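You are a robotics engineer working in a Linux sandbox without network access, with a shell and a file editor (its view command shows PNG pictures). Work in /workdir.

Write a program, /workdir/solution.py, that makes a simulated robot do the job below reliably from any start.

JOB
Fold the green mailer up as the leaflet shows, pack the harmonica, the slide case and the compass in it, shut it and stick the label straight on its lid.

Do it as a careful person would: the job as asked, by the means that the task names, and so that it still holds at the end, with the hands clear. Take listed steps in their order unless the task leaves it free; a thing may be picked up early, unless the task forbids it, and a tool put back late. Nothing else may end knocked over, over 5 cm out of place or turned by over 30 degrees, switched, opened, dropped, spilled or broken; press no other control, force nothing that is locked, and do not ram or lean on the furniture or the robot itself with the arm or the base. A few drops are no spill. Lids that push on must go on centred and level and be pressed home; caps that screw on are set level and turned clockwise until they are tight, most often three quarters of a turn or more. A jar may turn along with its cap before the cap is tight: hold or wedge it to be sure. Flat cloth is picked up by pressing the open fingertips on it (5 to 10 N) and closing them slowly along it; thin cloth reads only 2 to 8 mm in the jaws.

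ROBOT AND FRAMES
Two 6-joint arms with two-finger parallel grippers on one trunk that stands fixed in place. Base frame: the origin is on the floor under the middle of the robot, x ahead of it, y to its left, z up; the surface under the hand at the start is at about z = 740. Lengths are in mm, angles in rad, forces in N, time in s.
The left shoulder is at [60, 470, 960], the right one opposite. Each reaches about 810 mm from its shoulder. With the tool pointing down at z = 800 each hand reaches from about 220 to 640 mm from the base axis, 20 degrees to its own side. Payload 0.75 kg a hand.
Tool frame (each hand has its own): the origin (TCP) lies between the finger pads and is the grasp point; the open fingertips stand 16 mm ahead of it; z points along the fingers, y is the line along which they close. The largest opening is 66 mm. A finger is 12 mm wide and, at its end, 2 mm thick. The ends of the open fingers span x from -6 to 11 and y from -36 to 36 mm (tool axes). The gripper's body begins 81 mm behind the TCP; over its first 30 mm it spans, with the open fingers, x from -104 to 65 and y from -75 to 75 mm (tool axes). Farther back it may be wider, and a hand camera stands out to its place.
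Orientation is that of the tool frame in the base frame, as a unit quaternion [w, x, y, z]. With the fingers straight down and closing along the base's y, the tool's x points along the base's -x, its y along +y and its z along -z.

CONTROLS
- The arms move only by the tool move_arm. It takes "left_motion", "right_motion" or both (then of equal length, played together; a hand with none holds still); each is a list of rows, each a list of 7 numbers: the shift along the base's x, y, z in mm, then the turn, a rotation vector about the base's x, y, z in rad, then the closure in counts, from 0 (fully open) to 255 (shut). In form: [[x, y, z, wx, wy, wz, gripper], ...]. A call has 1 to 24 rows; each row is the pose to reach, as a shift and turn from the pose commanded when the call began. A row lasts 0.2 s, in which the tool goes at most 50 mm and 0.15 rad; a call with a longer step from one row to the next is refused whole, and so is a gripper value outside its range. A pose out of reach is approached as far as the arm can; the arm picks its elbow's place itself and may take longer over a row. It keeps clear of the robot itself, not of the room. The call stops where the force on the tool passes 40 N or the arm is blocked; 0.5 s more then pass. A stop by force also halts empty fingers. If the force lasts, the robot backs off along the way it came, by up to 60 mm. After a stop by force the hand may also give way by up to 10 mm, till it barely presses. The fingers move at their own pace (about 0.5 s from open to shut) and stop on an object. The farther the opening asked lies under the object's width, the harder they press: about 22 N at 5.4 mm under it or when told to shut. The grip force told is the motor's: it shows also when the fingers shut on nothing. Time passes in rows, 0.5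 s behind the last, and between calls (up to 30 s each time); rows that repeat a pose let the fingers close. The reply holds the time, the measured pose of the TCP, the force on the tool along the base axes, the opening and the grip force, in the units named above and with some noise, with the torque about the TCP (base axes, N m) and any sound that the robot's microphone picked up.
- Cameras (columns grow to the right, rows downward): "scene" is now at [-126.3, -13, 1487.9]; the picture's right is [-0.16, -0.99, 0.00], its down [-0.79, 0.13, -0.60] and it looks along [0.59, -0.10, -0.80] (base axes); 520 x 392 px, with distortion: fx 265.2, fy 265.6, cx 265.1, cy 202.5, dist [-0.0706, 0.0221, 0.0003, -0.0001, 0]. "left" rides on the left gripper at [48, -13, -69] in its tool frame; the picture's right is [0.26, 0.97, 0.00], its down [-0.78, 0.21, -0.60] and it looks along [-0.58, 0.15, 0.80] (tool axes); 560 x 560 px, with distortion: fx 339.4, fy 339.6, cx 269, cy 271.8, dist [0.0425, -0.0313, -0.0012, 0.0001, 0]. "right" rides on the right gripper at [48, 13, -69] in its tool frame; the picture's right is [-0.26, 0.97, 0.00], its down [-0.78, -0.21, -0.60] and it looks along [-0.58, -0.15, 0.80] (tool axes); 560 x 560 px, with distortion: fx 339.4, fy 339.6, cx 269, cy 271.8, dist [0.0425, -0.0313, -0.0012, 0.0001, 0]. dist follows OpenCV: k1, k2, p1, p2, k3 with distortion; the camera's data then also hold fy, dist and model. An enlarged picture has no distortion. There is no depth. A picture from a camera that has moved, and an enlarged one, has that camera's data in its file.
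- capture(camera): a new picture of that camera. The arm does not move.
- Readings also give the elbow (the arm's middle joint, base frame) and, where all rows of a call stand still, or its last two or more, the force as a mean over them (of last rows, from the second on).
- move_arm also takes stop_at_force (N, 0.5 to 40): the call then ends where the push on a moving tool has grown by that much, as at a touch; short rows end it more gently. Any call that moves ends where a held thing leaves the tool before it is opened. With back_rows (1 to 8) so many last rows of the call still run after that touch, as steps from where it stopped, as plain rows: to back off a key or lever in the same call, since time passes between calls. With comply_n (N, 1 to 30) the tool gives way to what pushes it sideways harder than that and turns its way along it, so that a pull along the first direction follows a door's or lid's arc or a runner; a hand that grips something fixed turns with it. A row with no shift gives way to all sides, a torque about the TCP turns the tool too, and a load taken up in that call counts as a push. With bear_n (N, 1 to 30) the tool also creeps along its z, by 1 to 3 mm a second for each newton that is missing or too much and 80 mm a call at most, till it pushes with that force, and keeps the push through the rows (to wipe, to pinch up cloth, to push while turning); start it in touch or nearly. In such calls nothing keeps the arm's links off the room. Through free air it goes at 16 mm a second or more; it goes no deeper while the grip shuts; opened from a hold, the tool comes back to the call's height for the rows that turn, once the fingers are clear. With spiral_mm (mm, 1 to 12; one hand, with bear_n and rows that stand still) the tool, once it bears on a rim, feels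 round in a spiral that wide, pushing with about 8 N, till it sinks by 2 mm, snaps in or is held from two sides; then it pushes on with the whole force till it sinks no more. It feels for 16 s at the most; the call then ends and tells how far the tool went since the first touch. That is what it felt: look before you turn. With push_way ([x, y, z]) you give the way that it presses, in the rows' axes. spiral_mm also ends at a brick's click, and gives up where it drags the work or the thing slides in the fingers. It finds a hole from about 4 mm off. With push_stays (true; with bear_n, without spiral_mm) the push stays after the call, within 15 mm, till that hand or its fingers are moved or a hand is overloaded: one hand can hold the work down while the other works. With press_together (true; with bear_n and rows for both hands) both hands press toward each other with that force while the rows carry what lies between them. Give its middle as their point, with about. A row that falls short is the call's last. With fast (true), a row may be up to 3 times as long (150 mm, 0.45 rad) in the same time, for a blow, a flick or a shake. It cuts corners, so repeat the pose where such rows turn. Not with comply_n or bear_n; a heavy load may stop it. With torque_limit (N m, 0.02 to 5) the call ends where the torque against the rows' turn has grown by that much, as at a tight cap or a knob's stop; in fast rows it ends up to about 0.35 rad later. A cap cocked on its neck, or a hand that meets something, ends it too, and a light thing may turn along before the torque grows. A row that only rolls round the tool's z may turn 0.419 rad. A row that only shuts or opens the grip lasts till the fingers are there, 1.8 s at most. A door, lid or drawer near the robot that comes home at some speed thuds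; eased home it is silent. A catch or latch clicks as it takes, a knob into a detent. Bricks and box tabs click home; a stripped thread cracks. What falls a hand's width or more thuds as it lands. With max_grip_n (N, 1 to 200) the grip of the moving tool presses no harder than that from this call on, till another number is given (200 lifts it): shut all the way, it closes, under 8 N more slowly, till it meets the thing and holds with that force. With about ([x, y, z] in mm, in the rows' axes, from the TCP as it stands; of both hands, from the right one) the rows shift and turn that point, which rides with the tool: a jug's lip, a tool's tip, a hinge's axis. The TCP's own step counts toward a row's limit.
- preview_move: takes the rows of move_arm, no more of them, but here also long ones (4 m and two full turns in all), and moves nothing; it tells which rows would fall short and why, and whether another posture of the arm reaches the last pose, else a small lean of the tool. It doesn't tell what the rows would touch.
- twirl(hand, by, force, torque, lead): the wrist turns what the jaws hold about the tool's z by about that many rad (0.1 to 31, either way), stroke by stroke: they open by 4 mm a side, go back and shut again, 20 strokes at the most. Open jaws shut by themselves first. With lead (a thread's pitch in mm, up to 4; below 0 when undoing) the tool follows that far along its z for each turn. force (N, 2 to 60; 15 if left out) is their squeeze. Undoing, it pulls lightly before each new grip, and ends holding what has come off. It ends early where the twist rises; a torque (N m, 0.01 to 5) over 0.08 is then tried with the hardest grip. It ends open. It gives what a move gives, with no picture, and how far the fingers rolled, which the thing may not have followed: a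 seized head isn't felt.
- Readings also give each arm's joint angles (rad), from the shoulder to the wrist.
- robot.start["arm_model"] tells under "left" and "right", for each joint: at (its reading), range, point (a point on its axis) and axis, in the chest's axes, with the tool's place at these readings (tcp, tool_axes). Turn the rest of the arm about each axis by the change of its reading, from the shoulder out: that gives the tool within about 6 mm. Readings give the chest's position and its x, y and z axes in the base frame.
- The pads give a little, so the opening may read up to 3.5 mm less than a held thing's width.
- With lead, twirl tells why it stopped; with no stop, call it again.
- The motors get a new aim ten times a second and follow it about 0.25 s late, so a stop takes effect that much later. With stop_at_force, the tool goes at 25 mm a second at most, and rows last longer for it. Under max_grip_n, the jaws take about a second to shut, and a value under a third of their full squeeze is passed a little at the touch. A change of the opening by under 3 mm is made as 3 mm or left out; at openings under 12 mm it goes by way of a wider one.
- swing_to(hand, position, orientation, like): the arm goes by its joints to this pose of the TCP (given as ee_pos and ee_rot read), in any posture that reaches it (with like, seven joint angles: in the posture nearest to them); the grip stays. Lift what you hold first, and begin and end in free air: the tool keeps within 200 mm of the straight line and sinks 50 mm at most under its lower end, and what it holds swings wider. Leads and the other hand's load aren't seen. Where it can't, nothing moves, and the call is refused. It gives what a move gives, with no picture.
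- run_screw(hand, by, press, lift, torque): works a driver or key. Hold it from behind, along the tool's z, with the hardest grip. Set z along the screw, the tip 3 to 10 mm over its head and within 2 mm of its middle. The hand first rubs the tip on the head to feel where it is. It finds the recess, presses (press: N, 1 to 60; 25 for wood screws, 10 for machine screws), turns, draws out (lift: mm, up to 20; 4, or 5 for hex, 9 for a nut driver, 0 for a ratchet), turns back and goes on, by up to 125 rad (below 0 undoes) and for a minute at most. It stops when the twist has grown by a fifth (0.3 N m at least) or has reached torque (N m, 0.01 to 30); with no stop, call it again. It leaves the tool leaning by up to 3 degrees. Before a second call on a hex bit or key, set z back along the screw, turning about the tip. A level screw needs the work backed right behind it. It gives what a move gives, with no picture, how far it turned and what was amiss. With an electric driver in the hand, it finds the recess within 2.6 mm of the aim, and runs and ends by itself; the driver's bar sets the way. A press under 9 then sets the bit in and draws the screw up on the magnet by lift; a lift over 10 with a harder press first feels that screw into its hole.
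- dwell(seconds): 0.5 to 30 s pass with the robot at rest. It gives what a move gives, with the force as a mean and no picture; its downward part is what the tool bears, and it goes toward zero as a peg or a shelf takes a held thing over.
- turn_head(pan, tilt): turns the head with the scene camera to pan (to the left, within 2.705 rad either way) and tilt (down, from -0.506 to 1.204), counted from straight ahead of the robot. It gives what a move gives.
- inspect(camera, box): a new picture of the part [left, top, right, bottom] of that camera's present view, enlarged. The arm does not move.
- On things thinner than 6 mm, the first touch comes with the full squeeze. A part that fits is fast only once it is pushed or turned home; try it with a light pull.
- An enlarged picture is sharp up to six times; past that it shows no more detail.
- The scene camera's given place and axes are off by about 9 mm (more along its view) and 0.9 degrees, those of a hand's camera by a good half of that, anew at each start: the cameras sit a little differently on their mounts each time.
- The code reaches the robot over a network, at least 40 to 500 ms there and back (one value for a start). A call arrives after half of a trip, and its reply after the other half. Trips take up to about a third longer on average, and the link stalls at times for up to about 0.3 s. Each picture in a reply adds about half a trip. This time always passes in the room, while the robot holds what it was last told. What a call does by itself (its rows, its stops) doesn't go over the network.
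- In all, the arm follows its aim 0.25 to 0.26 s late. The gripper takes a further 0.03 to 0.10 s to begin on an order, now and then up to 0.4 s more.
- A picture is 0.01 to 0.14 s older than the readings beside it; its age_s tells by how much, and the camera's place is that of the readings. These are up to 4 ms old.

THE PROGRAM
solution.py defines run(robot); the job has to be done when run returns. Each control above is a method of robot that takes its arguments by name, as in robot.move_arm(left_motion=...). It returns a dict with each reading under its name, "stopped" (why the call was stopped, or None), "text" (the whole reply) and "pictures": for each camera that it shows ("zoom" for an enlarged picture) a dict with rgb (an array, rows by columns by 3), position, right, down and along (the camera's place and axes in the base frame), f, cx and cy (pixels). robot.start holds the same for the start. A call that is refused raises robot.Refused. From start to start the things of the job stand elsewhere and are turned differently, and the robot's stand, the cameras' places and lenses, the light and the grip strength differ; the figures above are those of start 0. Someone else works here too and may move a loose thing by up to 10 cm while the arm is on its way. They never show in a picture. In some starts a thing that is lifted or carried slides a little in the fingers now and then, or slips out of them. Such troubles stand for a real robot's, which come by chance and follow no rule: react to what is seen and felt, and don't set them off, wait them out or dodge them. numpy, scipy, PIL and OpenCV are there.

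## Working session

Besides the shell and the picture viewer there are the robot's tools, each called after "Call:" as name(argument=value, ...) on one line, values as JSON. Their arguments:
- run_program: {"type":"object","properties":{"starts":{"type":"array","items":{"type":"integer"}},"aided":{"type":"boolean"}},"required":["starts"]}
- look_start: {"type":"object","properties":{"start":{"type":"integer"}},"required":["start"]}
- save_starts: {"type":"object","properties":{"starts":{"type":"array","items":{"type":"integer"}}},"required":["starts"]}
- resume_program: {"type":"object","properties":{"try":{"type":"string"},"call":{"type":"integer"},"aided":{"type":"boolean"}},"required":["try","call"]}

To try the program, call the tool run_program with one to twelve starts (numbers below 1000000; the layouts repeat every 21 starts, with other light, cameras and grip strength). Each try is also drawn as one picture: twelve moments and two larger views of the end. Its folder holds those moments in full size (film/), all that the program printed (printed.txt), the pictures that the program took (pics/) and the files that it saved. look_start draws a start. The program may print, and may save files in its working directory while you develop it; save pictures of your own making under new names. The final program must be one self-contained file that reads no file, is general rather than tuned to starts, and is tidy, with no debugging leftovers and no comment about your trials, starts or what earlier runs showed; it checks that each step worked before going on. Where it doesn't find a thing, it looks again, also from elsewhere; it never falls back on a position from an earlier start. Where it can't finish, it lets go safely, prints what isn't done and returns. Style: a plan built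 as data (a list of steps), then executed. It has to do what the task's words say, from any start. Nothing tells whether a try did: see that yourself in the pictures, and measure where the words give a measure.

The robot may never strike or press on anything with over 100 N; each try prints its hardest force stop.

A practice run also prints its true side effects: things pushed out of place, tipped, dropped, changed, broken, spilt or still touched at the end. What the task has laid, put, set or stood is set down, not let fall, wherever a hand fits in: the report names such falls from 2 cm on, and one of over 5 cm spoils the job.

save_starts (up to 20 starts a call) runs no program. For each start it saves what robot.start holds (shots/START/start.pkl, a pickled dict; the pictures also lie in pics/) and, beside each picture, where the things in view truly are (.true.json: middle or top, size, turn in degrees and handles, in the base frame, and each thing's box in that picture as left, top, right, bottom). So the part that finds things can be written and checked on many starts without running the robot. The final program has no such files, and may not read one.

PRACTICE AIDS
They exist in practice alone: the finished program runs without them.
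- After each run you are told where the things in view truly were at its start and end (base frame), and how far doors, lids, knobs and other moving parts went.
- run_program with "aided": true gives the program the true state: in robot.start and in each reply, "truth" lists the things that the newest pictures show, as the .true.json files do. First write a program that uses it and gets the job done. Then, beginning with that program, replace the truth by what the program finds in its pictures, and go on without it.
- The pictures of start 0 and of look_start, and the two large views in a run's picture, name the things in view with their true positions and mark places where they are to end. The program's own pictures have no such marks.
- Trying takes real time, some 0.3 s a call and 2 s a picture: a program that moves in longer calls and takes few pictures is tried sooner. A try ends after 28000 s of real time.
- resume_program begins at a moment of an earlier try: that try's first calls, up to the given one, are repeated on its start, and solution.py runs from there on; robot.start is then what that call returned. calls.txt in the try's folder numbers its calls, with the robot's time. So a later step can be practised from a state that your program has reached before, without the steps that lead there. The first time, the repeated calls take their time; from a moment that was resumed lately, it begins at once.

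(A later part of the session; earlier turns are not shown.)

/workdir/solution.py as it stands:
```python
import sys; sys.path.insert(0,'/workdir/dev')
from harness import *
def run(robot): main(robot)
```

```bash
cd /workdir; cat src/50_job.py src/60_handling.py src/65_walls.py src/90_plan.py
```

```text
# ---------------------------------------------------------------- the robot at its table

class Job:
    """The robot and what it knows of the table. Aims are given in the mailer's frame, with x
    towards the side of the hand that they are for."""

    def __init__(self, robot):
        self.robot, self.rig = robot, Rig(robot)
        self.state = {"x": 350, "y": 0, "yaw": -90, **dict.fromkeys(FOLDS, 0)}
        self.scene, self.scene_error = None, np.zeros(6)
        self.things = {}
        self.leaflet = self.backdrop = self.covered = NO_POINTS
        self.load, self.taken_from = {LEFT: (), RIGHT: ()}, None

    @property
    def pose(self):
        return np.array([self.state["x"], self.state["y"], np.radians(self.state["yaw"])])

    @pose.setter
    def pose(self, pose):
        self.state.update(x=pose[0], y=pose[1], yaw=np.degrees(pose[2]))

    def locked(self, side):
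        return self.state[part(side, "outer")] > 80

    def overview(self):
        self.scene = self.robot.capture(camera="scene")["pictures"]["scene"]
        return nudged(self.scene, self.scene_error)

    def zoom(self, points, margin=30):
        """An enlarged scene picture of these points and margin mm around them."""
        view = nudged(self.scene, self.scene_error)
        pixels = project(view, points)
        border = margin * view["f"] / np.linalg.norm(np.mean(points, 0) - view["position"])
        box = np.clip([pixels.min(0) - border, pixels.max(0) + border], 0, view["rgb"].shape[1::-1])
        demand((box[1] - box[0]).min() > 8, "a place is out of sight")
        reply = self.robot.inspect(camera="scene", box=[int(v) for v in box.ravel()])
        return nudged(reply["pictures"]["zoom"], self.scene_error)

    def hand_picture(self, side):
        arm = self.rig.arms[side]
        return hand_view(side, arm.joints, self.robot.capture(camera=HAND[side])["pictures"][HAND[side]], arm.errors)

    def search(self):
        """Find the mailer anew in the whole scene."""
        tracker = Tracker(self.overview(), self.rig, self.backdrop)
        self.state = tracker.refine(tracker.jump(tracker.jump(self.state)), dict(x=30, y=30, yaw=10), (4, 4, 2, 1))

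    def look(self, *changed, **spread):
        """Update the mailer's pose and folds. The changed folds may be anywhere; spread tells
        by how many degrees others may have moved."""
        loose = [wall for wall in ("front", "back") if self.state[wall] > 30 and not any(map(self.locked, HAND))]
        spread = {"x": 10, "y": 10, "yaw": 5, **dict.fromkeys(loose, 3), **dict.fromkeys(changed, 10), **spread}
        for _ in range(3):
            tracker = Tracker(self.zoom(card_points(self.pose, self.state)), self.rig, self.backdrop,
                              to_world(self.pose, self.covered))
            state = tracker.follow(self.state, changed, spread)
            if tracker.misfit(state) < .1:
                self.state = state
                return
            self.search()
        raise Failed("the mailer is not to be made out")

    def zoom_on(self, corners, height):
        return self.zoom(at_height(lattice(*np.transpose(corners), [0])[:, :2], TABLE + height), 0)

    def scan_table(self, find, height, first_areas):
        """What find(view, corners) gives first, in these areas and then all over the table."""
        tiles = [around((x, y), 190) for x in (370, 620) for y in (-400, 400, -150, 150, -600, 600)]
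        for corners in [*first_areas, *tiles]:
            found = find(self.zoom_on(corners, height), corners)
            if found is not None:
                return found
        return None

    def locate_item(self, name):
        known = [self.things[n] for n in (name, "board") if n in self.things]
        block = self.scan_table(lambda view, corners: find_item(view, name, corners, .6), BOARD_TOP,
                                [around(thing.pose, 180) for thing in known])
        if block is None:
            raise Failed(f"the {name} is not to be found")
        self.things[name] = block
        return block

    def locate_label(self):
        label = self.scan_table(find_label, FEEDER_SIZE[2], [around(self.things["feeder"].pose, 150)]
                                if "feeder" in self.things else [around((400, 330), 190)])
        if label is None:
            raise Failed("the label is not to be found")
        self.things["feeder"] = feeder_under(label)
        return label

    def locate_things(self):
        view = self.overview()
        self.leaflet, self.backdrop, board = leaflet_points(view), green_backdrop(view), find_board(view)
        if board:
            self.things["board"] = board
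        self.locate_label()
        for name in ITEMS:
            self.locate_item(name)

    def surroundings(self):
        return np.vstack([self.leaflet, *[thing.points() for thing in self.things.values()]])

    def obstacles(self):
        return np.vstack([card_points(self.pose, self.state), self.surroundings()])

    def go(self, side, aim, bent_up=False):
        """Take a hand through free air to an aim in the base frame."""
        stops = Router(self.rig, side, self.obstacles(), self.load[side]).route(postures(side, aim)[bent_up])
        for start, end in zip(stops, stops[1:]):
            for joints in np.linspace(start, end, int(abs(end - start).max() / .9) + 2)[1:]:
                self.rig.swing(side, joints)

    def park(self, *sides):
        for side in sides or HAND:
            if np.linalg.norm(self.rig.arms[side].aim.tip - home(side).tip) > 1:
                self.go(side, home(side))

    def travel(self, side, aim, bent_up=False, pose=None):
        self.go(side, aim.based(self.pose if pose is None else pose, side), bent_up)

    def confirm(self):
        """Make sure that the mailer has not been moved."""
        before = self.state
        self.look()
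        demand(distance(before, self.state) < 12, "the mailer was moved")

    def hover(self, aims):
        for side, aim in aims.items():
            self.travel(side, aim)
        self.confirm()

    def here(self, side):
        return self.rig.arms[side].aim.seen_from(self.pose, side)

    def together(self, ways, pose=None, **options):
        pose = self.pose if pose is None else pose
        return self.rig.move({side: [aim.based(pose, side) for aim in aims] for side, aims in ways.items()}, **options)

    def move(self, side, *aims, **options):
        return self.together({side: aims}, **options)

# ---------------------------------------------------------------- holding and moving the mailer

SQUARE = -np.pi / 2
ACROSS, DEEP = np.eye(3)[:2]


def leaning(azimuth, tilt, roll):
    """Fingers down, with the hand's body tilted towards an azimuth and rolled about the fingers."""
    return rot_z(azimuth) @ rot_y(tilt) @ tool_axes(-UP, -DEEP) @ rot_z(roll)


def sideways(tilt, bracket_in_front=False):
    """Fingers down and closing across the mailer, with the hand's body tilted to the right."""
    return leaning(0, tilt, -90 if bracket_in_front else 90)


def by_finger(point, axes, width, towards, force=(0, 0, 0)):
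    """The aim that puts at a point the one fingertip which lies towards that side of the hand."""
    return Aim(point - axes[:, 1] * np.sign(axes[:, 1] @ towards) * width / 2, axes, width, force)


def on_card(x, y, axes):
    """The shut fingertips in touch with card that lies on the table."""
    return Aim(np.array([x, y, CARD + 6 * abs(axes[2, 0]) + 2 * abs(axes[2, 1])]), axes, 0)


def press_on(job, aims, force, approach=100 * UP):
    """Bring each hand down on its aim and keep it pressing."""
    job.hover({side: aim.shifted(approach) for side, aim in aims.items()})
    job.together({s: [a.shifted(.7 * approach), a.shifted(.06 * approach)] for s, a in aims.items()})
    job.together({s: [a, a.pushing(-force * UP)] for s, a in aims.items()}, step=3)
    job.confirm()


def lift_off(job, *sides, approach=100 * UP):
    eased = {side: job.here(side).pushing((0, 0, 0)) for side in sides}
    job.together({side: [aim, aim.shifted(approach)] for side, aim in eased.items()})


def wrist_bend(job, side, aims):
    """Whether these aims are better reached with the wrist bent up."""
    based = [aim.based(job.pose, side) for aim in aims]
    return bool(freedom(side, based, True) > freedom(side, based, False))


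UNDER_LID = np.array([0, -45, 130])
FLOOR_BRACE = Aim(np.array([0, -6, 4.0]), rot_x(12) @ sideways(0, True), OPEN)


def sliding_grips(job):
    """Where to press to slide the mailer, how hard and from where to come.
    With things in it, it is not pressed but pinched by its front wall."""
    if job.state["lid"] > 70:
        return {RIGHT: Aim(np.array([0, 0, 60.0]), leaning(0, 20, 0), OPEN)}, 14, 70 * UP
    if len(job.covered):
        return {RIGHT: Aim(np.array([24, -56.5, 40]), rot_x(10) @ leaning(0, 0, 0), 24)}, 0, 70 * UP
    if max(job.state["left outer"], job.state["right outer"]) > 15:
        return {RIGHT: FLOOR_BRACE}, 14, UNDER_LID
    x, y, axes = (75, 70, sideways(25)) if job.state["back"] < 10 else (125, -18, sideways(4, True))
    return {side: on_card(x, y, rot_z(side * (-90 - job.state["yaw"])) @ axes) for side in HAND}, 13, 90 * UP


class Crowding:
    """Rates places of the mailer by how close they bring it, and hands at work on it, to the
    things, the trunk and the ends of the joints. The work is a list of (side, aims)."""

    def __init__(self, job, work):
        self.work, self.tree = work, cKDTree(job.surroundings())
        self.card = to_local(job.pose, card_points(job.pose, job.state))[::2]
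        aims = [aim.mirrored(side) for side, aims in work for aim in aims]
        self.centres = np.vstack([a.tip + (hand_balls(a.width)[:, :3] - TIP) @ a.axes.T for a in aims])
        self.radii = np.tile(hand_balls(0)[:, 3], len(aims))

    def of_card(self, pose):
        return max(0, 15 - self.tree.query(to_world(pose, self.card), distance_upper_bound=15)[0].min()) ** 2

    def __call__(self, pose):
        room = (free_room(self.tree, to_world(pose, self.centres)) - self.radii).min()
        free = min(max(freedom(side, [a.based(pose, side) for a in aims], bent_up) for bent_up in (False, True))
                   for side, aims in self.work)
        return self.of_card(pose) + max(0, 12 - room) ** 2 + max(0, 12 - free) ** 2


def slide_mailer(job, goal, crowding):
    """One hand turns with the mailer, two go round each other. The fingers slip a little as they
    turn it, so they go farther than it has to."""
    grips, force, approach = sliding_grips(job)
    alone = len(grips) == 1
    slip = np.clip(.4 * (goal[2] - job.pose[2]), -.12, .12)
    goal = goal + [0, 0, slip]
    start, middle = job.pose, (job.pose + goal) / 2
    detours = [np.r_[middle[:2] + (dx, dy), yaw] for dx in (0, -30) for dy in (0, -30, 30)
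               for yaw in (middle[2], start[2], goal[2])]
    path = min((np.vstack([np.linspace(start, via, 5)[:-1], np.linspace(via, goal, 5)]) for via in detours),
               key=lambda poses: sum(map(crowding.of_card, poses)) + np.linalg.norm(poses[4] - middle) / 3)
    press_on(job, grips, force, approach)
    if not force:
        job.move(RIGHT, grips[RIGHT].opened(0), hold=3, max_grip_n=18)
    ways = {}
    for side, grip in grips.items():
        aims = [grip.based(pose, side) for pose in path]
        headings = [unit(b.tip - a.tip + 1e-6 * UP) for a, b in zip(aims, aims[1:])]
        ways[side] = [Aim(aim.tip, (aim if alone else aims[0]).axes, None, force * (.3 * way - (1 - .15 * way[0]) * UP))
                      for aim, way in zip(aims[1:], headings)]
    job.rig.move(ways, step=10)
    job.pose = goal - [0, 0, slip]
    if not force:
        job.move(RIGHT, grips[RIGHT], hold=2, max_grip_n=200)
    lift_off(job, *grips, approach=approach)
    job.park()


def make_room(job, *work):
    """With the hands out of the way, see where the mailer is, and slide it to where there is room
    for the work."""
    job.park()
    for _ in range(4):
        job.look()
        crowding, turnable = Crowding(job, work), job.state["lid"] < 70
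        askew = turnable and abs(job.pose[2] - SQUARE) > np.radians(6 if len(sliding_grips(job)[0]) == 2 else 10)
        if not askew and crowding(job.pose) < 20:
            return
        xs = range(345, 430, 10)
        places = lattice(xs, range(-130, 131, 10), [SQUARE if turnable else job.pose[2]])
        costs = np.array([crowding(place) for place in places])
        if not askew and min(costs) > .6 * crowding(job.pose) - 15:
            return
        nearby = cv2.blur(np.minimum(costs, 200).reshape(len(xs), -1), (3, 3), borderType=cv2.BORDER_REPLICATE).ravel()
        costs += nearby / 2 + np.linalg.norm(places - job.pose, axis=1) / 20
        slide_mailer(job, places[costs.argmin()], crowding)
    raise Failed("the mailer does not slide to a free place")


# ---------------------------------------------------------------- steps: front wall, back wall, ears

class Flat(namedtuple("Flat", "hinge outward length axes")):
    """A panel that lies on the table, and the open hand whose outer finger works at its cut edge."""

    def at(self, angle, beyond=0, off=-1, press=0, lift=0, width=OPEN):
        cos, sin = cos_sin(angle)
        along, normal = cos * self.outward + sin * UP, cos * UP - sin * self.outward
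        point = [*self.hinge, CARD / 2 + 6 * abs(self.axes[2, 0])] + (self.length + beyond) * along + off * normal
        return by_finger(point, self.axes, width, self.outward, lift * normal - press * along)


def pry(job, side, flat, top, press, down, seconds):
    """Stand a finger on the table, press it against the cut edge and take the edge up along its arc."""
    beside = flat.at(0, 8)
    job.travel(side, beside.shifted(70 * UP))
    job.move(side, beside.shifted(50 * UP), beside.shifted(6 * UP))
    job.move(side, beside, beside.pushing(-down * UP), step=2.5)
    job.move(side, flat.at(0, 6, press=down / 2, lift=-down), flat.at(0, press=press, lift=-down), step=2.5)
    job.move(side, *[flat.at(a, press=np.interp(a, (0, 40), (press, 8.5)), lift=1) for a in np.linspace(0, top, 9)],
             step=4)
    job.rig.wait(seconds)
    job.move(side, flat.at(.7 * top, press=4), flat.at(.5 * top, 4), flat.at(.4 * top, 14), step=10)


FRONT_WALL = Flat((20, -56.5), -DEEP, 58.8, rot_x(12) @ leaning(0, 0, 180))
FRONT_HOLD = on_card(-10, 19, leaning(32, 38, -150))
HANDLE = "right back ear"
BACK_EAR = Flat((95, 82), ACROSS, 53, sideways(10))
BACK_HOLD = on_card(0, 20, leaning(-78, 28, -170))
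FLOOR_HOLD = on_card(34, -2, leaning(-70, 18, -158))


def behind_front(angle, force=0):
    """The outer finger behind the front wall, with its tip well past the wall's edge."""
    beyond, off, press, width = (np.interp(angle, (0, 12, 30, 60, 90, 120), values) for values in (
        (-1, -2, -5, -7, -8, -8), (-1, -9, -9, -6, -2, -2), (1.7, 1.7, 1.2, .6, 0, 0), (66, 66, 66, 60, 40, 20)))
    return FRONT_WALL.at(angle, beyond, off, force * press, force, width)


def nipping(tilt, down=0, width=61):
    """The inner fingertip on the floor beside the front crease, the outer one at the wall's cut edge."""
    return by_finger(np.array([45, -53, 4.0]), rot_x(-tilt) @ leaning(0, 0, 180), width, DEEP, -down * UP)


def front_work():
    return [(RIGHT, [nipping(10), nipping(32)]), (LEFT, [FRONT_HOLD]),
            (RIGHT, [behind_front(9).shifted(-12 * DEEP), behind_front(90), behind_front(140)])]


def square_blank(job):
    make_room(job, *front_work())


def nip_front(job):
    """Squeeze the wall's edge against a finger that presses on the floor, and roll the hand about that finger."""
    start = nipping(-2.5, 0, OPEN)
    job.hover({RIGHT: start.shifted(70 * UP)})
    job.move(RIGHT, start.shifted(45 * UP), start.shifted(6 * UP))
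    job.confirm()
    job.rig.settle(RIGHT)
    job.move(RIGHT, start, start.pushing(-19 * UP), step=2.5)
    job.move(RIGHT, nipping(-2.5, 19, 63).opened(50), hold=4, max_grip_n=11)
    job.move(RIGHT, *[nipping(*stage).opened(50) for stage in ((8, 19), (20, 17), (32, 15))], turn=.06)
    job.rig.wait(12)
    job.move(RIGHT, nipping(17, 8).opened(50), turn=.06)
    job.move(RIGHT, nipping(17, 8).opened(OPEN), hold=1, max_grip_n=200)
    way_out = nipping(10).shifted(-8 * DEEP + 5 * UP), nipping(0).shifted(-15 * DEEP + 70 * UP)
    job.move(RIGHT, *[aim.opened(OPEN) for aim in way_out], step=12)


def raise_front(job):
    make_room(job, *front_work())
    for _ in range(2):
        if job.state["front"] < 9:
            nip_front(job)
            job.state["front"] = 15
            job.park()
            job.look("front")
    demand(job.state["front"] >= 9, "the front wall did not come up")
    press_on(job, {LEFT: FRONT_HOLD}, 21)
    start = job.state["front"]
    job.travel(RIGHT, behind_front(start).shifted(50 * UP - 12 * DEEP))
    job.move(RIGHT, behind_front(start).shifted(-12 * DEEP), step=12)
    job.move(RIGHT, *[behind_front(a, 4) for a in np.linspace(start, 140, 14)], step=6)
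    job.rig.wait(20)
    job.move(RIGHT, *[behind_front(a) for a in np.linspace(130, 68, 5)], step=10)
    job.move(RIGHT, job.here(RIGHT).shifted(60 * UP))
    job.state["front"] = 80
    lift_off(job, LEFT)
    job.park()
    job.look("front")
    demand(job.state["front"] > 70, "the front wall does not stand")


def round_ear(wall, ear=None, out=11, off=0, width=0, lift=0, down=0):
    """The jaws round the back wall's right ear, with the lower fingertip out mm from its crease.
    As the wall rises, the hand lays the ear flat and swings up, clear of the table."""
    slant, swing = (np.interp(wall, (0, 20, 45, 60, 85, 146), angles)
                    for angles in ((43, 38, 26, 16, 0, -9), (0, 0, 8, 17, 34, 34)))
    ear = slant if ear is None else ear
    point = on_panel({"back": wall, HANDLE: ear}, HANDLE, 95 + out, 98, off)
    frames = fold_frames({"back": wall, HANDLE: max(ear, slant - width / 5)})
    axes = rot_x(-max(0, wall - 125) / 2) @ frames[HANDLE][0] @ tool_axes([*np.negative(cos_sin(swing)), 0], UP)
    return Aim(np.maximum(point, (0, 0, 5)) + axes[:, 1] * width / 2, axes, width,
               lift * frames["back"][0][:, 2] - down * UP)


def back_work():
    return [(RIGHT, [BACK_EAR.at(0, 8)]), (LEFT, [BACK_HOLD]),
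            (RIGHT, [round_ear(0, 30, 70, -22, OPEN).shifted(80 * UP), *map(round_ear, (0, 45, 85, 146))])]


def raise_back(job):
    """The lid hangs on the back wall's edge, so the wall is folded by a pinch on its ear."""
    make_room(job, *back_work())
    wall = job.state["back"]
    if wall > 72:
        return
    press_on(job, {LEFT: BACK_HOLD}, 18)
    for press, down in ((9, 4.5), (11, 7), (13, 10)):
        if max(wall, job.state[HANDLE]) < 15:
            pry(job, RIGHT, BACK_EAR, 60, press, down, 6)
            job.move(RIGHT, BACK_EAR.at(26, 35).shifted(70 * UP))
            job.look(HANDLE)
    ear = job.state[HANDLE]
    demand(max(wall, ear) >= 15, "the back ear did not come up")
    beside = round_ear(wall, ear, 70, -22, OPEN)
    job.travel(RIGHT, beside.shifted(80 * UP + 15 * ACROSS), wrist_bend(job, RIGHT, back_work()[-1][1]))
    job.move(RIGHT, beside.shifted(25 * UP + 15 * ACROSS), beside, step=20)
    job.rig.settle(RIGHT)
    job.move(RIGHT, round_ear(wall, ear, 22, -7, OPEN), round_ear(wall, None, 13, -3, 24), step=6)
    job.move(RIGHT, round_ear(wall), hold=4, max_grip_n=22); peek(job, 'pinched')
    demand(1 < job.rig.arms[RIGHT].width < 7, "the back ear is not between the fingers")
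    job.move(RIGHT, *[round_ear(a, lift=np.interp(a, (0, 15, 85), (0, 5, 2))) for a in np.linspace(wall, 85, 12)],
             step=6, turn=.06)
    job.move(RIGHT, round_ear(85, down=8))
    job.state.update({"back": 82, HANDLE: 0}); peek(job, '85')
    lift_off(job, LEFT, approach=70 * UP)
    job.park(LEFT)
    job.move(RIGHT, *[round_ear(a, down=np.interp(a, (120, 146), (8, 11))) for a in np.linspace(85, 146, 8)],
             step=6, turn=.06); peek(job, '146')
    job.rig.wait(20)
    job.move(RIGHT, *[round_ear(a, down=5) for a in np.linspace(140, 88, 5)], round_ear(85), step=6, turn=.06)
    job.move(RIGHT, round_ear(85).opened(30), hold=1, max_grip_n=200)
    job.move(RIGHT, job.here(RIGHT).backed(80))
    job.park()
    job.look("back", HANDLE, lid=3)
    demand(job.state["back"] > 70, "the back wall does not stand")


class Tab(namedtuple("Tab", "name y tilt azimuths force")):
    """An ear or a wing. The shut fingers push it round at y, and swing between two azimuths."""

    def behind(self, state, angle, out=36, off=-4, push=0):
        name = part(RIGHT, self.name)
        rot, shift = fold_frames({**state, name: angle})[name]
        return Aim(rot @ [PANELS[name].hinge[0] + out, self.y, CARD / 2 + off] + shift,
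                   leaning(np.interp(angle, (-10, 152), self.azimuths), self.tilt, 0), 0,
                   push * self.force * (rot[:, 2] - .5 * (angle < 60) * rot[:, 0]))

    def approach(self, state, angle):
        clear = self.behind(state, angle - 10, 45, -14)
        return [clear.shifted(35 * ACROSS + 95 * UP), clear.shifted(16 * ACROSS + 45 * UP), clear]

    def retreat(self, state):
        clear = self.behind(state, 75, off=-14)
        easing = [self.behind(state, a) for a in np.linspace(OVERFOLD, 85, 4)]
        return [*easing, clear, clear.shifted(40 * ACROSS + 70 * UP)]


EARS = [Tab("back ear", 80, 55, (16, -17), 0), Tab("front ear", -80, 45, (-14, 5), 0)]
WINGS = [Tab("wing", 160, 55, (16, -16), 3)]
OVERFOLD = 152


def fold_tabs(job, side, tabs, hold, force, approach):
    """Fold a side's ears or its wing so far that they spring back to a right angle."""
    names = [part(side, tab.name) for tab in tabs]
    if min(job.state[name] for name in names) > 80:
        return
    make_room(job, (-side, [hold]), *[(side, tab.approach(job.state, 0) + tab.retreat(job.state)) for tab in tabs])
    press_on(job, {-side: hold}, force, approach)
    for tab in tabs:
        start = job.state[part(side, tab.name)]
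        if start > 80:
            continue
        way_in, way_out = tab.approach(job.state, start), tab.retreat(job.state)
        job.travel(side, way_in[0], wrist_bend(job, side, way_in + way_out))
        job.move(side, *way_in)
        job.move(side, *[tab.behind(job.state, a, push=1) for a in np.linspace(start, OVERFOLD, 11)], step=9)
        job.rig.wait(16)
        job.move(side, *way_out, step=14)
        job.state[part(side, tab.name)] = 90
    lift_off(job, -side, approach=approach)
    job.park()
    job.look(*names)
    demand(min(job.state[name] for name in names) > 78, "the card springs back too far")


def fold_ears(job, side):
    fold_tabs(job, side, EARS, FLOOR_HOLD, 15, 110 * UP)


def fold_wing(job, side):
    fold_tabs(job, side, WINGS, FLOOR_BRACE, 22, UNDER_LID)


# ---------------------------------------------------------------- the plan

def let_go(job):
    """Put back what is carried, ease both hands, open what they grip, draw them back and park them."""
    if job.taken_from and job.rig.arms[RIGHT].width > 8:
        job.go(RIGHT, job.taken_from.shifted(110 * UP))
        job.rig.move({RIGHT: [job.taken_from.shifted(15 * UP), job.taken_from.shifted(1 * UP)]}, step=10)
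        release(job, OPEN, 60)
    job.load[RIGHT], job.taken_from = (), None
    for side, arm in sorted(job.rig.arms.items(), key=lambda item: -item[1].aim.tip[2]):
        eased = arm.aim.pushing((0, 0, 0))
        if eased.tip[2] < TABLE + 200:
            if arm.squeeze > 4 and not job.load[side]:
                eased = eased.opened(min(OPEN, arm.width + 20))
            job.rig.move({side: [eased]}, hold=2, max_grip_n=200)
            job.rig.move({side: [arm.aim.backed(40), arm.aim.backed(70).shifted(40 * UP)]}, step=15)
    job.park()


Step = namedtuple("Step", "aim action arguments folds", defaults=((), ()))
PLAN = [
    Step("find the things and calibrate", survey),
    Step("square the blank", square_blank),
    Step("raise the front wall", raise_front, (), ["front"]),
    Step("raise the back wall", raise_back, (), ["back", HANDLE]),
    Step("fold the right ears in", fold_ears, [RIGHT], ["right front ear", "right back ear"]),
    Step("fold the left ears in", fold_ears, [LEFT], ["left front ear", "left back ear"]),
    Step("raise the right side wall", raise_side, [RIGHT], ["right outer", "right roll"]),
    Step("lock the right side wall", lock_side, [RIGHT], ["right outer", "right roll"]),
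    Step("raise the left side wall", raise_side, [LEFT], ["left outer", "left roll"]),
    Step("lock the left side wall", lock_side, [LEFT], ["left outer", "left roll"]),
    Step("fold the right wing", fold_wing, [RIGHT], ["right wing"]),
    Step("fold the left wing", fold_wing, [LEFT], ["left wing"]),
    *[Step(f"pack the {name}", pack, [name]) for name in ITEMS],
    Step("fold the tuck flap", fold_flap, (), ["flap"]),
    Step("shut the lid", shut_lid, (), ["lid", "flap"]),
    Step("lay the label on the lid", lay_label),
    Step("press the label on", press_label),
]
TRIES = 3


def carry_out(job, step):
    for _ in range(TRIES):
        try:
            step.action(job, *step.arguments)
            return True
        except (Failed, job.robot.Refused) as trouble:
            print(f"Trouble while trying to {step.aim}: {trouble}")
        try:
            let_go(job)
            job.look(*step.folds)
        except (Failed, job.robot.Refused) as trouble:
            print(f"Trouble while letting go: {trouble}")
    return False


def run(robot):
    job = Job(robot)
    for number, step in enumerate(PLAN):
        if not carry_out(job, step):
            print("Not done:", "; ".join(step.aim for step in PLAN[number:]))
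            return
    print("The mailer is folded, packed, shut and labelled.")
```

```bash
cd /workdir; cat dev/harness.py; ls runs | tail -30; ls runs/105_start58; grep -n -E "PEEK|LOOK|END|NOTE|click|stopped|Trouble" runs/105_start58/trace.txt | tail -70 | cut -c1-260
```

```text
"""logging proxy, truth comparison and snapshots round the program in src/"""
import sys,pickle,re,copy,traceback,time; sys.path.insert(0,'/workdir/dev')
import numpy as np, build
P=build.module(write=False)
np.set_printoptions(precision=1,suppress=True,linewidth=200)
NAMES={'front wall':'front','back wall':'back','lid':'lid','tuck flap':'flap'}
for h in ('left','right'):
    NAMES.update({h+' front ear':h+' front ear',h+' back ear':h+' back ear',h+' outer wall':h+' outer',h+' lid wing':h+' wing',h+' wall top':h+' rim',h+' inner wall':h+' inner'})
def ab(k): return {'front':'F','back':'B','lid':'L','flap':'T'}.get(k) or (k[0]+'t' if k.endswith('rim') else ''.join(w[0] for w in k.split()))
class Proxy:
    def __init__(s,robot,n=0):
        s.r=robot; s.start=robot.start; s.Refused=robot.Refused; s.n=n; s.log=[]; s.T={}; s.job=None; s.last=dict(robot.start); s.out=open('trace.txt','w'); s.pics=0; s.truth(robot.start)
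    def truth(s,r):
        for t in r.get('truth') or []: s.T[t['name'].replace('green mailer ','')]={**t,'n':s.n}
    def trace(s,*a): print(s.n,*a,file=s.out,flush=True)
    def __getattr__(s,name):
        def call(**kw):
            fr=[f for f in traceback.extract_stack() if f.filename=='prog' or f.filename.endswith('solution.py')]
            where='>'.join('%s:%d'%(f.name,f.lineno) for f in fr if f.name not in('run','send','play','move','together','push','set_order','swing','go','travel','call','<module>','attempt','carry_out'))
            r=getattr(s.r,name)(**kw); s.n+=1; s.truth(r); s.last.update(r); J=s.job
            e=dict(n=s.n,name=name,where=where,time=r.get('time'),text=r['text'],T=copy.deepcopy(s.T) if r.get('truth') else None,pictures={k:{a:b for a,b in v.items() if a!='rgb'} for k,v in r.get('pictures',{}).items()},kw={k:v for k,v in kw.items() if 'motion' not in k})
            if J is not None:
                e.update(state=dict(J.state),scene_error=J.scene_error,errors={k:a.errors for k,a in J.rig.arms.items()},joints={k:np.delete(s.last[h+'_joint angles'],2) for k,h in P.HAND.items()},things=dict((k,tuple(v)) for k,v in J.things.items()),leaflet=J.leaflet[:,0].min(initial=999),shift=getattr(J,'shift',None))
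            s.log.append(e)
            extra=' | '.join(l for l in r['text'].split('\n') if l.startswith(('stopped','heard')) or 'out of reach' in l).replace('; the commanded pose is now the measured one','')
            if name in('move_arm','dwell') and J is not None:
                t=''
                for k,h in P.HAND.items():
                    if name=='dwell' or h+'_motion' in kw:
                        a=copy.copy(J.rig.arms[k]); a.read(r); Rb=P.frame(J.pose)[0]; tip=a.true_aim().tip
                        t+=' |%s %s e%s f%s w%.0f/%.0f'%(h[0],P.to_local(J.pose,tip).round().astype(int),(Rb.T@(tip-a.aim.tip)).round(1),(Rb.T@r[h+'_ft_force']).round().astype(int),r[h+'_width'],r[h+'_grasp_force'])
                s.trace('%.0f'%r['time'],where,t,extra)
            elif name!='swing_to' or extra: s.trace(name,where,extra)
            if extra and 'left the tool' not in extra and 'click' not in extra: print(s.n,where,extra[:150])
            return r
        return call
    def true_state(s):
        o={NAMES[k]:t['now'] for k,t in s.T.items() if k in NAMES and t['n']==s.n and 'now' in t}
        t=s.T.get('green mailer')
        if t: o.update(x=t['centre'][0],y=t['centre'][1],yaw=t['yaw'],tilt=t['tilt'])
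        return o
    def compare(s,state):
        o=s.true_state(); sh=getattr(s.job,'shift',np.zeros(3))
        t='%.0f,%.0f,%.1f'%tuple(state[k] for k in P.POSE)
        if 'x' not in o: return t+' '+' '.join('%s=%.0f'%(ab(k),state[k]) for k in P.FOLDS if abs(state[k])>3)
        t+=' d%s%s '%((np.array([state[k]-o[k] for k in P.POSE])-sh),' TILT%d'%o['tilt'] if o['tilt'] else '')
        for k in P.FOLDS:
            w='%d+%d'%(o.get(k[:-4]+'rim',-1),o.get(k[:-4]+'inner',-1)) if 'roll' in k else '%d'%o[k] if k in o else '?'
            if abs(state[k])>3 or w not in('?','0','-1','1','0+0','-1+-1','2','-2'): t+='%s=%.0f/%s '%(ab(k),state[k],w)
        return t
def start(robot,resume=None):
    """returns the job; resume=(run folder, call)"""
    px=Proxy(robot,resume[1] if resume else 0)
    if resume:
        job=P.Job.__new__(P.Job); job.__dict__.update(pickle.load(open('/workdir/runs/%s/snap_%d.pkl'%resume,'rb'))); job.robot=job.rig.robot=px; job.__dict__.setdefault('taken_from',None); job.__dict__.setdefault('covered',P.NO_POINTS); job.__dict__.setdefault('backdrop',P.NO_POINTS)
        for h in P.HAND.values():
            if h+'_width' not in px.last: px.last.update(job.last)
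    else: job=P.Job(px)
    px.job=job; return job
def snap(job,tag=''):
    px=job.robot; job.robot=job.rig.robot=None; job.last={k:v for k,v in px.last.items() if k not in('pictures','arm_model')}
    pickle.dump(dict(job.__dict__),open('snap_%d.pkl'%px.n,'wb')); job.robot=job.rig.robot=px; px.trace('SNAP',tag)
def finish(job): pickle.dump(job.robot.log,open('log.pkl','wb'))
_look=P.Job.look
def look(job,*a,**k):
    _look(job,*a,**k); job.robot.trace('LOOK',job.robot.compare(job.state))
P.Job.look=look
def peek(job,tag=''):
    job.zoom(P.card_points(job.pose,job.state),70); o=job.robot.true_state()
    t=' '.join('%s=%d'%(ab(k) if k not in('x','y','yaw','tilt') else k,v) for k,v in o.items() if abs(v)>=2); job.robot.trace('PEEK',tag,t); return t
P.peek=peek
P.note=lambda job,*a: job.robot.trace('NOTE',*a)
def true_pose(job):
    import blank
    T={k:v for k,v in job.robot.T.items() if v['n']==job.robot.n}; T['green mailer']=job.robot.T['green mailer']; p=blank.truepose(T); return np.array([p[0],p[1],np.degrees(p[2])])
def main(robot,resume=None,first=0,last=99,tries=None,before=None):
    job=start(robot,resume); px=job.robot
    if tries: P.TRIES=tries
    try:
        if before: before(job)
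        for i,step in enumerate(P.PLAN):
            if not first<=i<=last: continue
            snap(job,'%d %s'%(i,step.aim)); n=px.n; ok=P.carry_out(job,step)
            if i==0 and ok:
                job.look()
                if px.T: job.shift=np.array([job.state[k] for k in P.POSE])-true_pose(job)
            line=[l for l in open('trace.txt') if ' LOOK ' in l][-1].split('LOOK')[1].strip()
            px.trace('END',i,step.aim,ok,line)
            if not ok: print('FAILED',i,step.aim,'@%d'%n,line); break
        else: print('ok to',min(last,len(P.PLAN)-1),'@%d'%px.n,line)
        snap(job,'end')
    finally: finish(job)
102_start17
102_start18
102_start3
102_start7
103_start19
103_start22
103_start23
103_start25
103_start26
103_start28
103_start36
103_start39
104_start20
104_start42
104_start43
104_start45
104_start47
104_start49
104_start51
104_start53
105_start26
105_start42
105_start44
105_start46
105_start48
105_start50
105_start52
105_start54
105_start56
105_start58
calls.txt
film
film.png
log.pkl
pics
printed.txt
snap_130.pkl
snap_174.pkl
snap_2.pkl
snap_224.pkl
snap_256.pkl
snap_288.pkl
snap_459.pkl
snap_70.pkl
snap_86.pkl
solution.py
trace.txt
152:224 LOOK 382,-3,-90.5 d[0.  0.5 0. ] F=77/? B=68/? rfe=87/87 rbe=92/? 
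153:224 END 4 fold the right ears in True 382,-3,-90.5 d[0.  0.5 0. ] F=77/? B=68/? rfe=87/87 rbe=92/?
156:225 LOOK 382,-3,-90.5 d[0.1 0.5 0. ] F=77/? B=68/? rfe=87/87 rbe=92/? 
158:229 LOOK 382,-3,-90.5 d[-0.   0.4 -0. ] F=77/76 B=68/69 rfe=87/87 rbe=92/91 rr=0/0+-1 
162:232 LOOK 383,-2,-90.5 d[-0.3  0.2 -0.1] F=77/76 B=68/69 rfe=87/87 rbe=92/91 
173:256 LOOK 382,-3,-90.6 d[-0.7 -0.1 -0.1] F=76/? B=66/? lfe=89/? lbe=93/? rfe=87/87 rbe=92/? 
174:256 END 5 fold the left ears in True 382,-3,-90.6 d[-0.7 -0.1 -0.1] F=76/? B=66/? lfe=89/? lbe=93/? rfe=87/87 rbe=92/?
177:257 LOOK 382,-2,-90.6 d[-0.8  0.  -0.1] F=76/? B=66/? lfe=89/? lbe=93/? rfe=87/87 rbe=92/? 
179:261 LOOK 382,-2,-90.5 d[-0.8  0.1 -0. ] F=76/75 B=66/67 lfe=89/89 lbe=93/92 rfe=87/87 rbe=92/91 
183:264 LOOK 383,-3,-90.6 d[-0.3  0.6 -0.1] F=76/75 B=66/67 lfe=89/89 lbe=93/92 rfe=87/87 rbe=92/91 
192:274 LOOK 382,-2,-90.4 d[-0.8 -0.2  0.1] F=76/75 B=65/67 lfe=89/89 lbe=93/92 lr=0/0+-1 rfe=87/87 rbe=92/? rr=13/0+12 
197:278 PEEK 90 lbe=91 lfe=89 B=67 F=75 ri=15 rfe=94 rt=4 ro=91 rbe=92 x=382 y=-4 yaw=-91
203:288 LOOK 382,-2,-90.3 d[-1.  -0.3  0.1] F=76/? B=66/? lfe=89/? lbe=93/? rfe=87/87 rbe=92/? ro=51/52 rr=16/1+13 
204:288 END 6 raise the right side wall True 382,-2,-90.3 d[-1.  -0.3  0.1] F=76/? B=66/? lfe=89/? lbe=93/? rfe=87/87 rbe=92/? ro=51/52 rr=16/1+13
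207:289 LOOK 382,-2,-90.4 d[-1.1 -0.2  0.1] F=76/? B=65/? lfe=89/? lbe=93/? rfe=87/87 rbe=92/? ro=51/52 rr=16/1+13 
209:294 LOOK 382,-2,-90.4 d[-1.  -0.2  0.1] F=76/75 B=65/67 lfe=89/89 lbe=93/91 rfe=87/? rbe=92/? ro=51/? rr=16/-1+-1 
213:297 PEEK stroke lbe=92 lfe=85 B=78 F=84 x=382 y=-4 yaw=-91
217:300 PEEK stroke lbe=92 lfe=84 B=92 F=87 x=382 y=-4 yaw=-91
220:302 LOOK 383,-2,-90.4 d[-0.5 -0.4  0.1] F=85/84 B=79/80 lfe=89/84 lbe=93/92 rfe=87/? rbe=92/? ro=51/? rr=16/-1+-1 
224:305 PEEK back lbe=91 lfe=84 B=92 F=84 x=381 y=-4 yaw=-91
228:308 PEEK home lbe=93 lfe=83 B=90 F=89 x=381 y=-5 yaw=-91
231:310 LOOK 382,-2,-90.3 d[ 0.5 -0.   0.2] F=88/88 B=88/89 lfe=89/84 lbe=93/93 rfe=87/? rbe=92/? ro=51/? rr=16/-1+-1 
233:311 PEEK on ears lbe=93 lfe=84 B=89 F=88 x=381 y=-5 yaw=-91
236:317 PEEK up lbe=92 lfe=83 ri=23 rfe=90 rt=12 ro=90 rbe=91 x=381 y=-4 yaw=-91
238:318 LOOK 379,-1,-91.1 d[-3.1  0.3 -0.6] F=88/? B=88/? lfe=89/83 lbe=93/92 rfe=87/90 rbe=92/91 ro=85/90 rr=16/12+24 
241:320 PEEK 50 lbe=92 lfe=83 ri=28 rfe=90 rt=46 ro=90 rbe=91 x=381 y=-4 yaw=-91
244:322 PEEK level lbe=92 lfe=83 ri=24 rfe=90 rt=98 ro=90 rbe=91 x=381 y=-4 yaw=-91
247:324 PEEK 32 lbe=92 lfe=83 ri=52 rfe=89 rt=99 ro=90 rbe=90 x=381 y=-4 yaw=-91
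248:325 653 lock_side:1687>pinch_side:1653  |r [88 -1 17] e[0.4 2.6 2.3] f[-2  2  1] w23/18 stopped in row 2 (right hand): the held thing left the tool
252:330 PEEK shut lbe=91 lfe=83 ri=85 rfe=89 rt=81 ro=88 rbe=89 x=381 y=-3 yaw=-91
258:342 LOOK 379,-1,-90.8 d[-1.8  0.8 -0.3] F=88/? B=88/? lfe=89/78 lbe=93/? rfe=87/89 rbe=92/? ro=89/89 rr=139/69+-1 
260:343 LOOK 379,-1,-90.8 d[-1.8  0.8 -0.3] F=88/? B=88/? lfe=89/78 lbe=93/? rfe=87/89 rbe=92/? ro=89/89 rr=139/69+-1 
262:349 LOOK 379,-1,-90.8 d[-1.9  0.9 -0.3] F=88/85 B=88/90 lfe=89/78 lbe=93/81 rfe=87/? rbe=92/? ro=89/? rr=139/-1+-1 
266:352 PEEK stroke lbe=80 lfe=78 B=91 F=85 x=375 y=-5 yaw=-90
270:355 PEEK stroke lbe=80 lfe=78 B=91 F=85 x=373 y=-5 yaw=-92
273:357 LOOK 363,4,-96.2 d[-14.5   4.2  -3.7] F=84/85 B=80/91 lfe=89/78 lbe=93/81 rfe=87/? rbe=92/? ro=89/? rr=139/-1+-1 
277:360 PEEK back lbe=81 lfe=78 B=91 F=85 x=373 y=-2 yaw=-93
281:363 PEEK home lbe=84 lfe=78 B=91 F=91 x=372 y=-2 yaw=-93
284:365 LOOK 373,1,-92.6 d[-1.   0.3 -0.1] F=89/91 B=89/91 lfe=89/78 lbe=93/83 rfe=87/? rbe=92/? ro=89/? rr=139/-1+-1 
286:366 PEEK on ears lbe=83 lfe=78 B=91 F=91 x=373 y=-2 yaw=-93
289:371 PEEK up lbe=83 lfe=78 ri=106 rfe=89 rt=69 ro=89 rbe=89 x=372 y=-2 yaw=-93
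291:372 LOOK 372,2,-93.0 d[-0.6  1.  -0.5] F=89/? B=89/? lfe=89/78 lbe=93/83 rfe=87/89 rbe=92/89 ro=85/89 rr=139/69+106 
294:374 PEEK 50 lbe=83 lfe=78 ri=106 rfe=89 rt=69 ro=89 rbe=89 x=372 y=-2 yaw=-93
297:376 PEEK level lbe=83 lfe=77 ri=106 rfe=89 rt=69 ro=89 rbe=89 x=372 y=-2 yaw=-93
300:378 PEEK 32 lbe=83 lfe=77 ri=106 rfe=89 rt=69 ro=89 rbe=89 x=372 y=-2 yaw=-93
304:381 PEEK shut lbe=84 lfe=78 ri=111 rfe=89 rt=68 ro=90 rbe=89 x=372 yaw=-93
307:383 PEEK 5 lbe=83 lfe=77 ri=111 rfe=89 rt=69 ro=90 rbe=89 x=372 yaw=-93
310:385 PEEK -2 lbe=83 lfe=77 ri=110 rfe=89 rt=69 ro=90 rbe=89 x=372 yaw=-93
313:387 PEEK -8 lbe=83 lfe=77 ri=110 rfe=90 rt=69 ro=90 rbe=90 x=372 yaw=-93
316:389 PEEK -14 lbe=83 lfe=77 ri=108 rfe=90 rt=71 ro=90 rbe=90 x=372 yaw=-93
322:401 LOOK 382,-2,-90.8 d[ 8.7 -2.8  1.7] F=89/? B=89/? lfe=83/77 lbe=79/? rfe=87/? rbe=92/? ro=56/53 rr=180/54+63 
324:402 LOOK 373,1,-93.0 d[-0.4  0.  -0.5] F=85/? B=81/? lfe=83/77 lbe=79/? rfe=87/? rbe=92/? ro=53/53 rr=117/54+63 
326:403 LOOK 373,1,-93.0 d[-0.4  0.1 -0.5] F=85/? B=81/? lfe=83/77 lbe=79/? rfe=87/? rbe=92/? ro=53/53 rr=117/54+63 
328:408 LOOK 373,1,-93.1 d[-0.2  0.3 -0.6] F=84/84 B=81/82 lfe=83/77 lbe=79/82 rfe=87/? rbe=92/? ro=53/? rr=117/-1+-1 
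332:411 PEEK stroke lbe=84 lfe=77 B=92 F=88 x=371 y=-2 yaw=-93
336:414 PEEK stroke lbe=85 lfe=77 B=92 F=86 x=370 y=-2 yaw=-93
339:416 LOOK 371,1,-92.5 d[ 0.4  0.1 -0. ] F=84/84 B=80/81 lfe=83/77 lbe=79/85 rfe=87/? rbe=92/? ro=53/? rr=117/-1+-1 
343:419 PEEK back lbe=86 lfe=77 B=92 F=84 x=370 y=-2 yaw=-93
347:422 PEEK home lbe=89 lfe=76 B=89 F=90 x=370 y=-2 yaw=-93
350:424 LOOK 371,-0,-92.5 d[-0.1 -0.6  0. ] F=89/89 B=88/89 lfe=83/76 lbe=79/88 rfe=87/? rbe=92/? ro=53/? rr=117/-1+-1 
352:425 PEEK on ears lbe=88 lfe=76 B=89 F=89 x=370 y=-2 yaw=-93
355:429 PEEK stood lbe=88 lfe=76 ri=56 rfe=89 rt=56 ro=88 rbe=89 x=370 y=-2 yaw=-93
358:431 PEEK borne lbe=88 lfe=77 ri=57 rfe=89 rt=79 ro=87 rbe=90 x=370 y=-2 yaw=-93
364:439 PEEK up lbe=89 lfe=76 ri=27 rfe=93 rt=90 ro=47 rbe=90 x=372 yaw=-92
366:440 LOOK 367,1,-93.3 d[-6.5 -1.3 -1.8] F=89/? B=88/? lfe=83/76 lbe=79/89 rfe=87/93 rbe=92/90 ro=85/47 rr=117/90+27 
369:442 PEEK 50 lbe=89 lfe=76 ri=49 rfe=88 rt=64 ro=58 rbe=90 x=372 yaw=-92
372:444 PEEK level lbe=89 lfe=76 ri=27 rfe=108 rt=84 ro=65 rbe=115 x=372 yaw=-92
373:445 842 lock_side:1687>pinch_side:1651  |r [65  4 69] e[-20.3   7.2  54.6] f[-3  1  6] w43/0 stopped in row 8 (right hand): the force on the tool passed its limit at 40 N (the readings are from after the stop)
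379:459 LOOK 381,4,-89.3 d[ 9.4 -3.2  2.2] F=89/? B=88/? lfe=83/73 lbe=79/? rfe=87/? rbe=92/? ro=57/? rr=145/56+46 
380:459 END 7 lock the right side wall False 381,4,-89.3 d[ 9.4 -3.2  2.2] F=89/? B=88/? lfe=83/73 lbe=79/? rfe=87/? rbe=92/? ro=57/? rr=145/56+46
```

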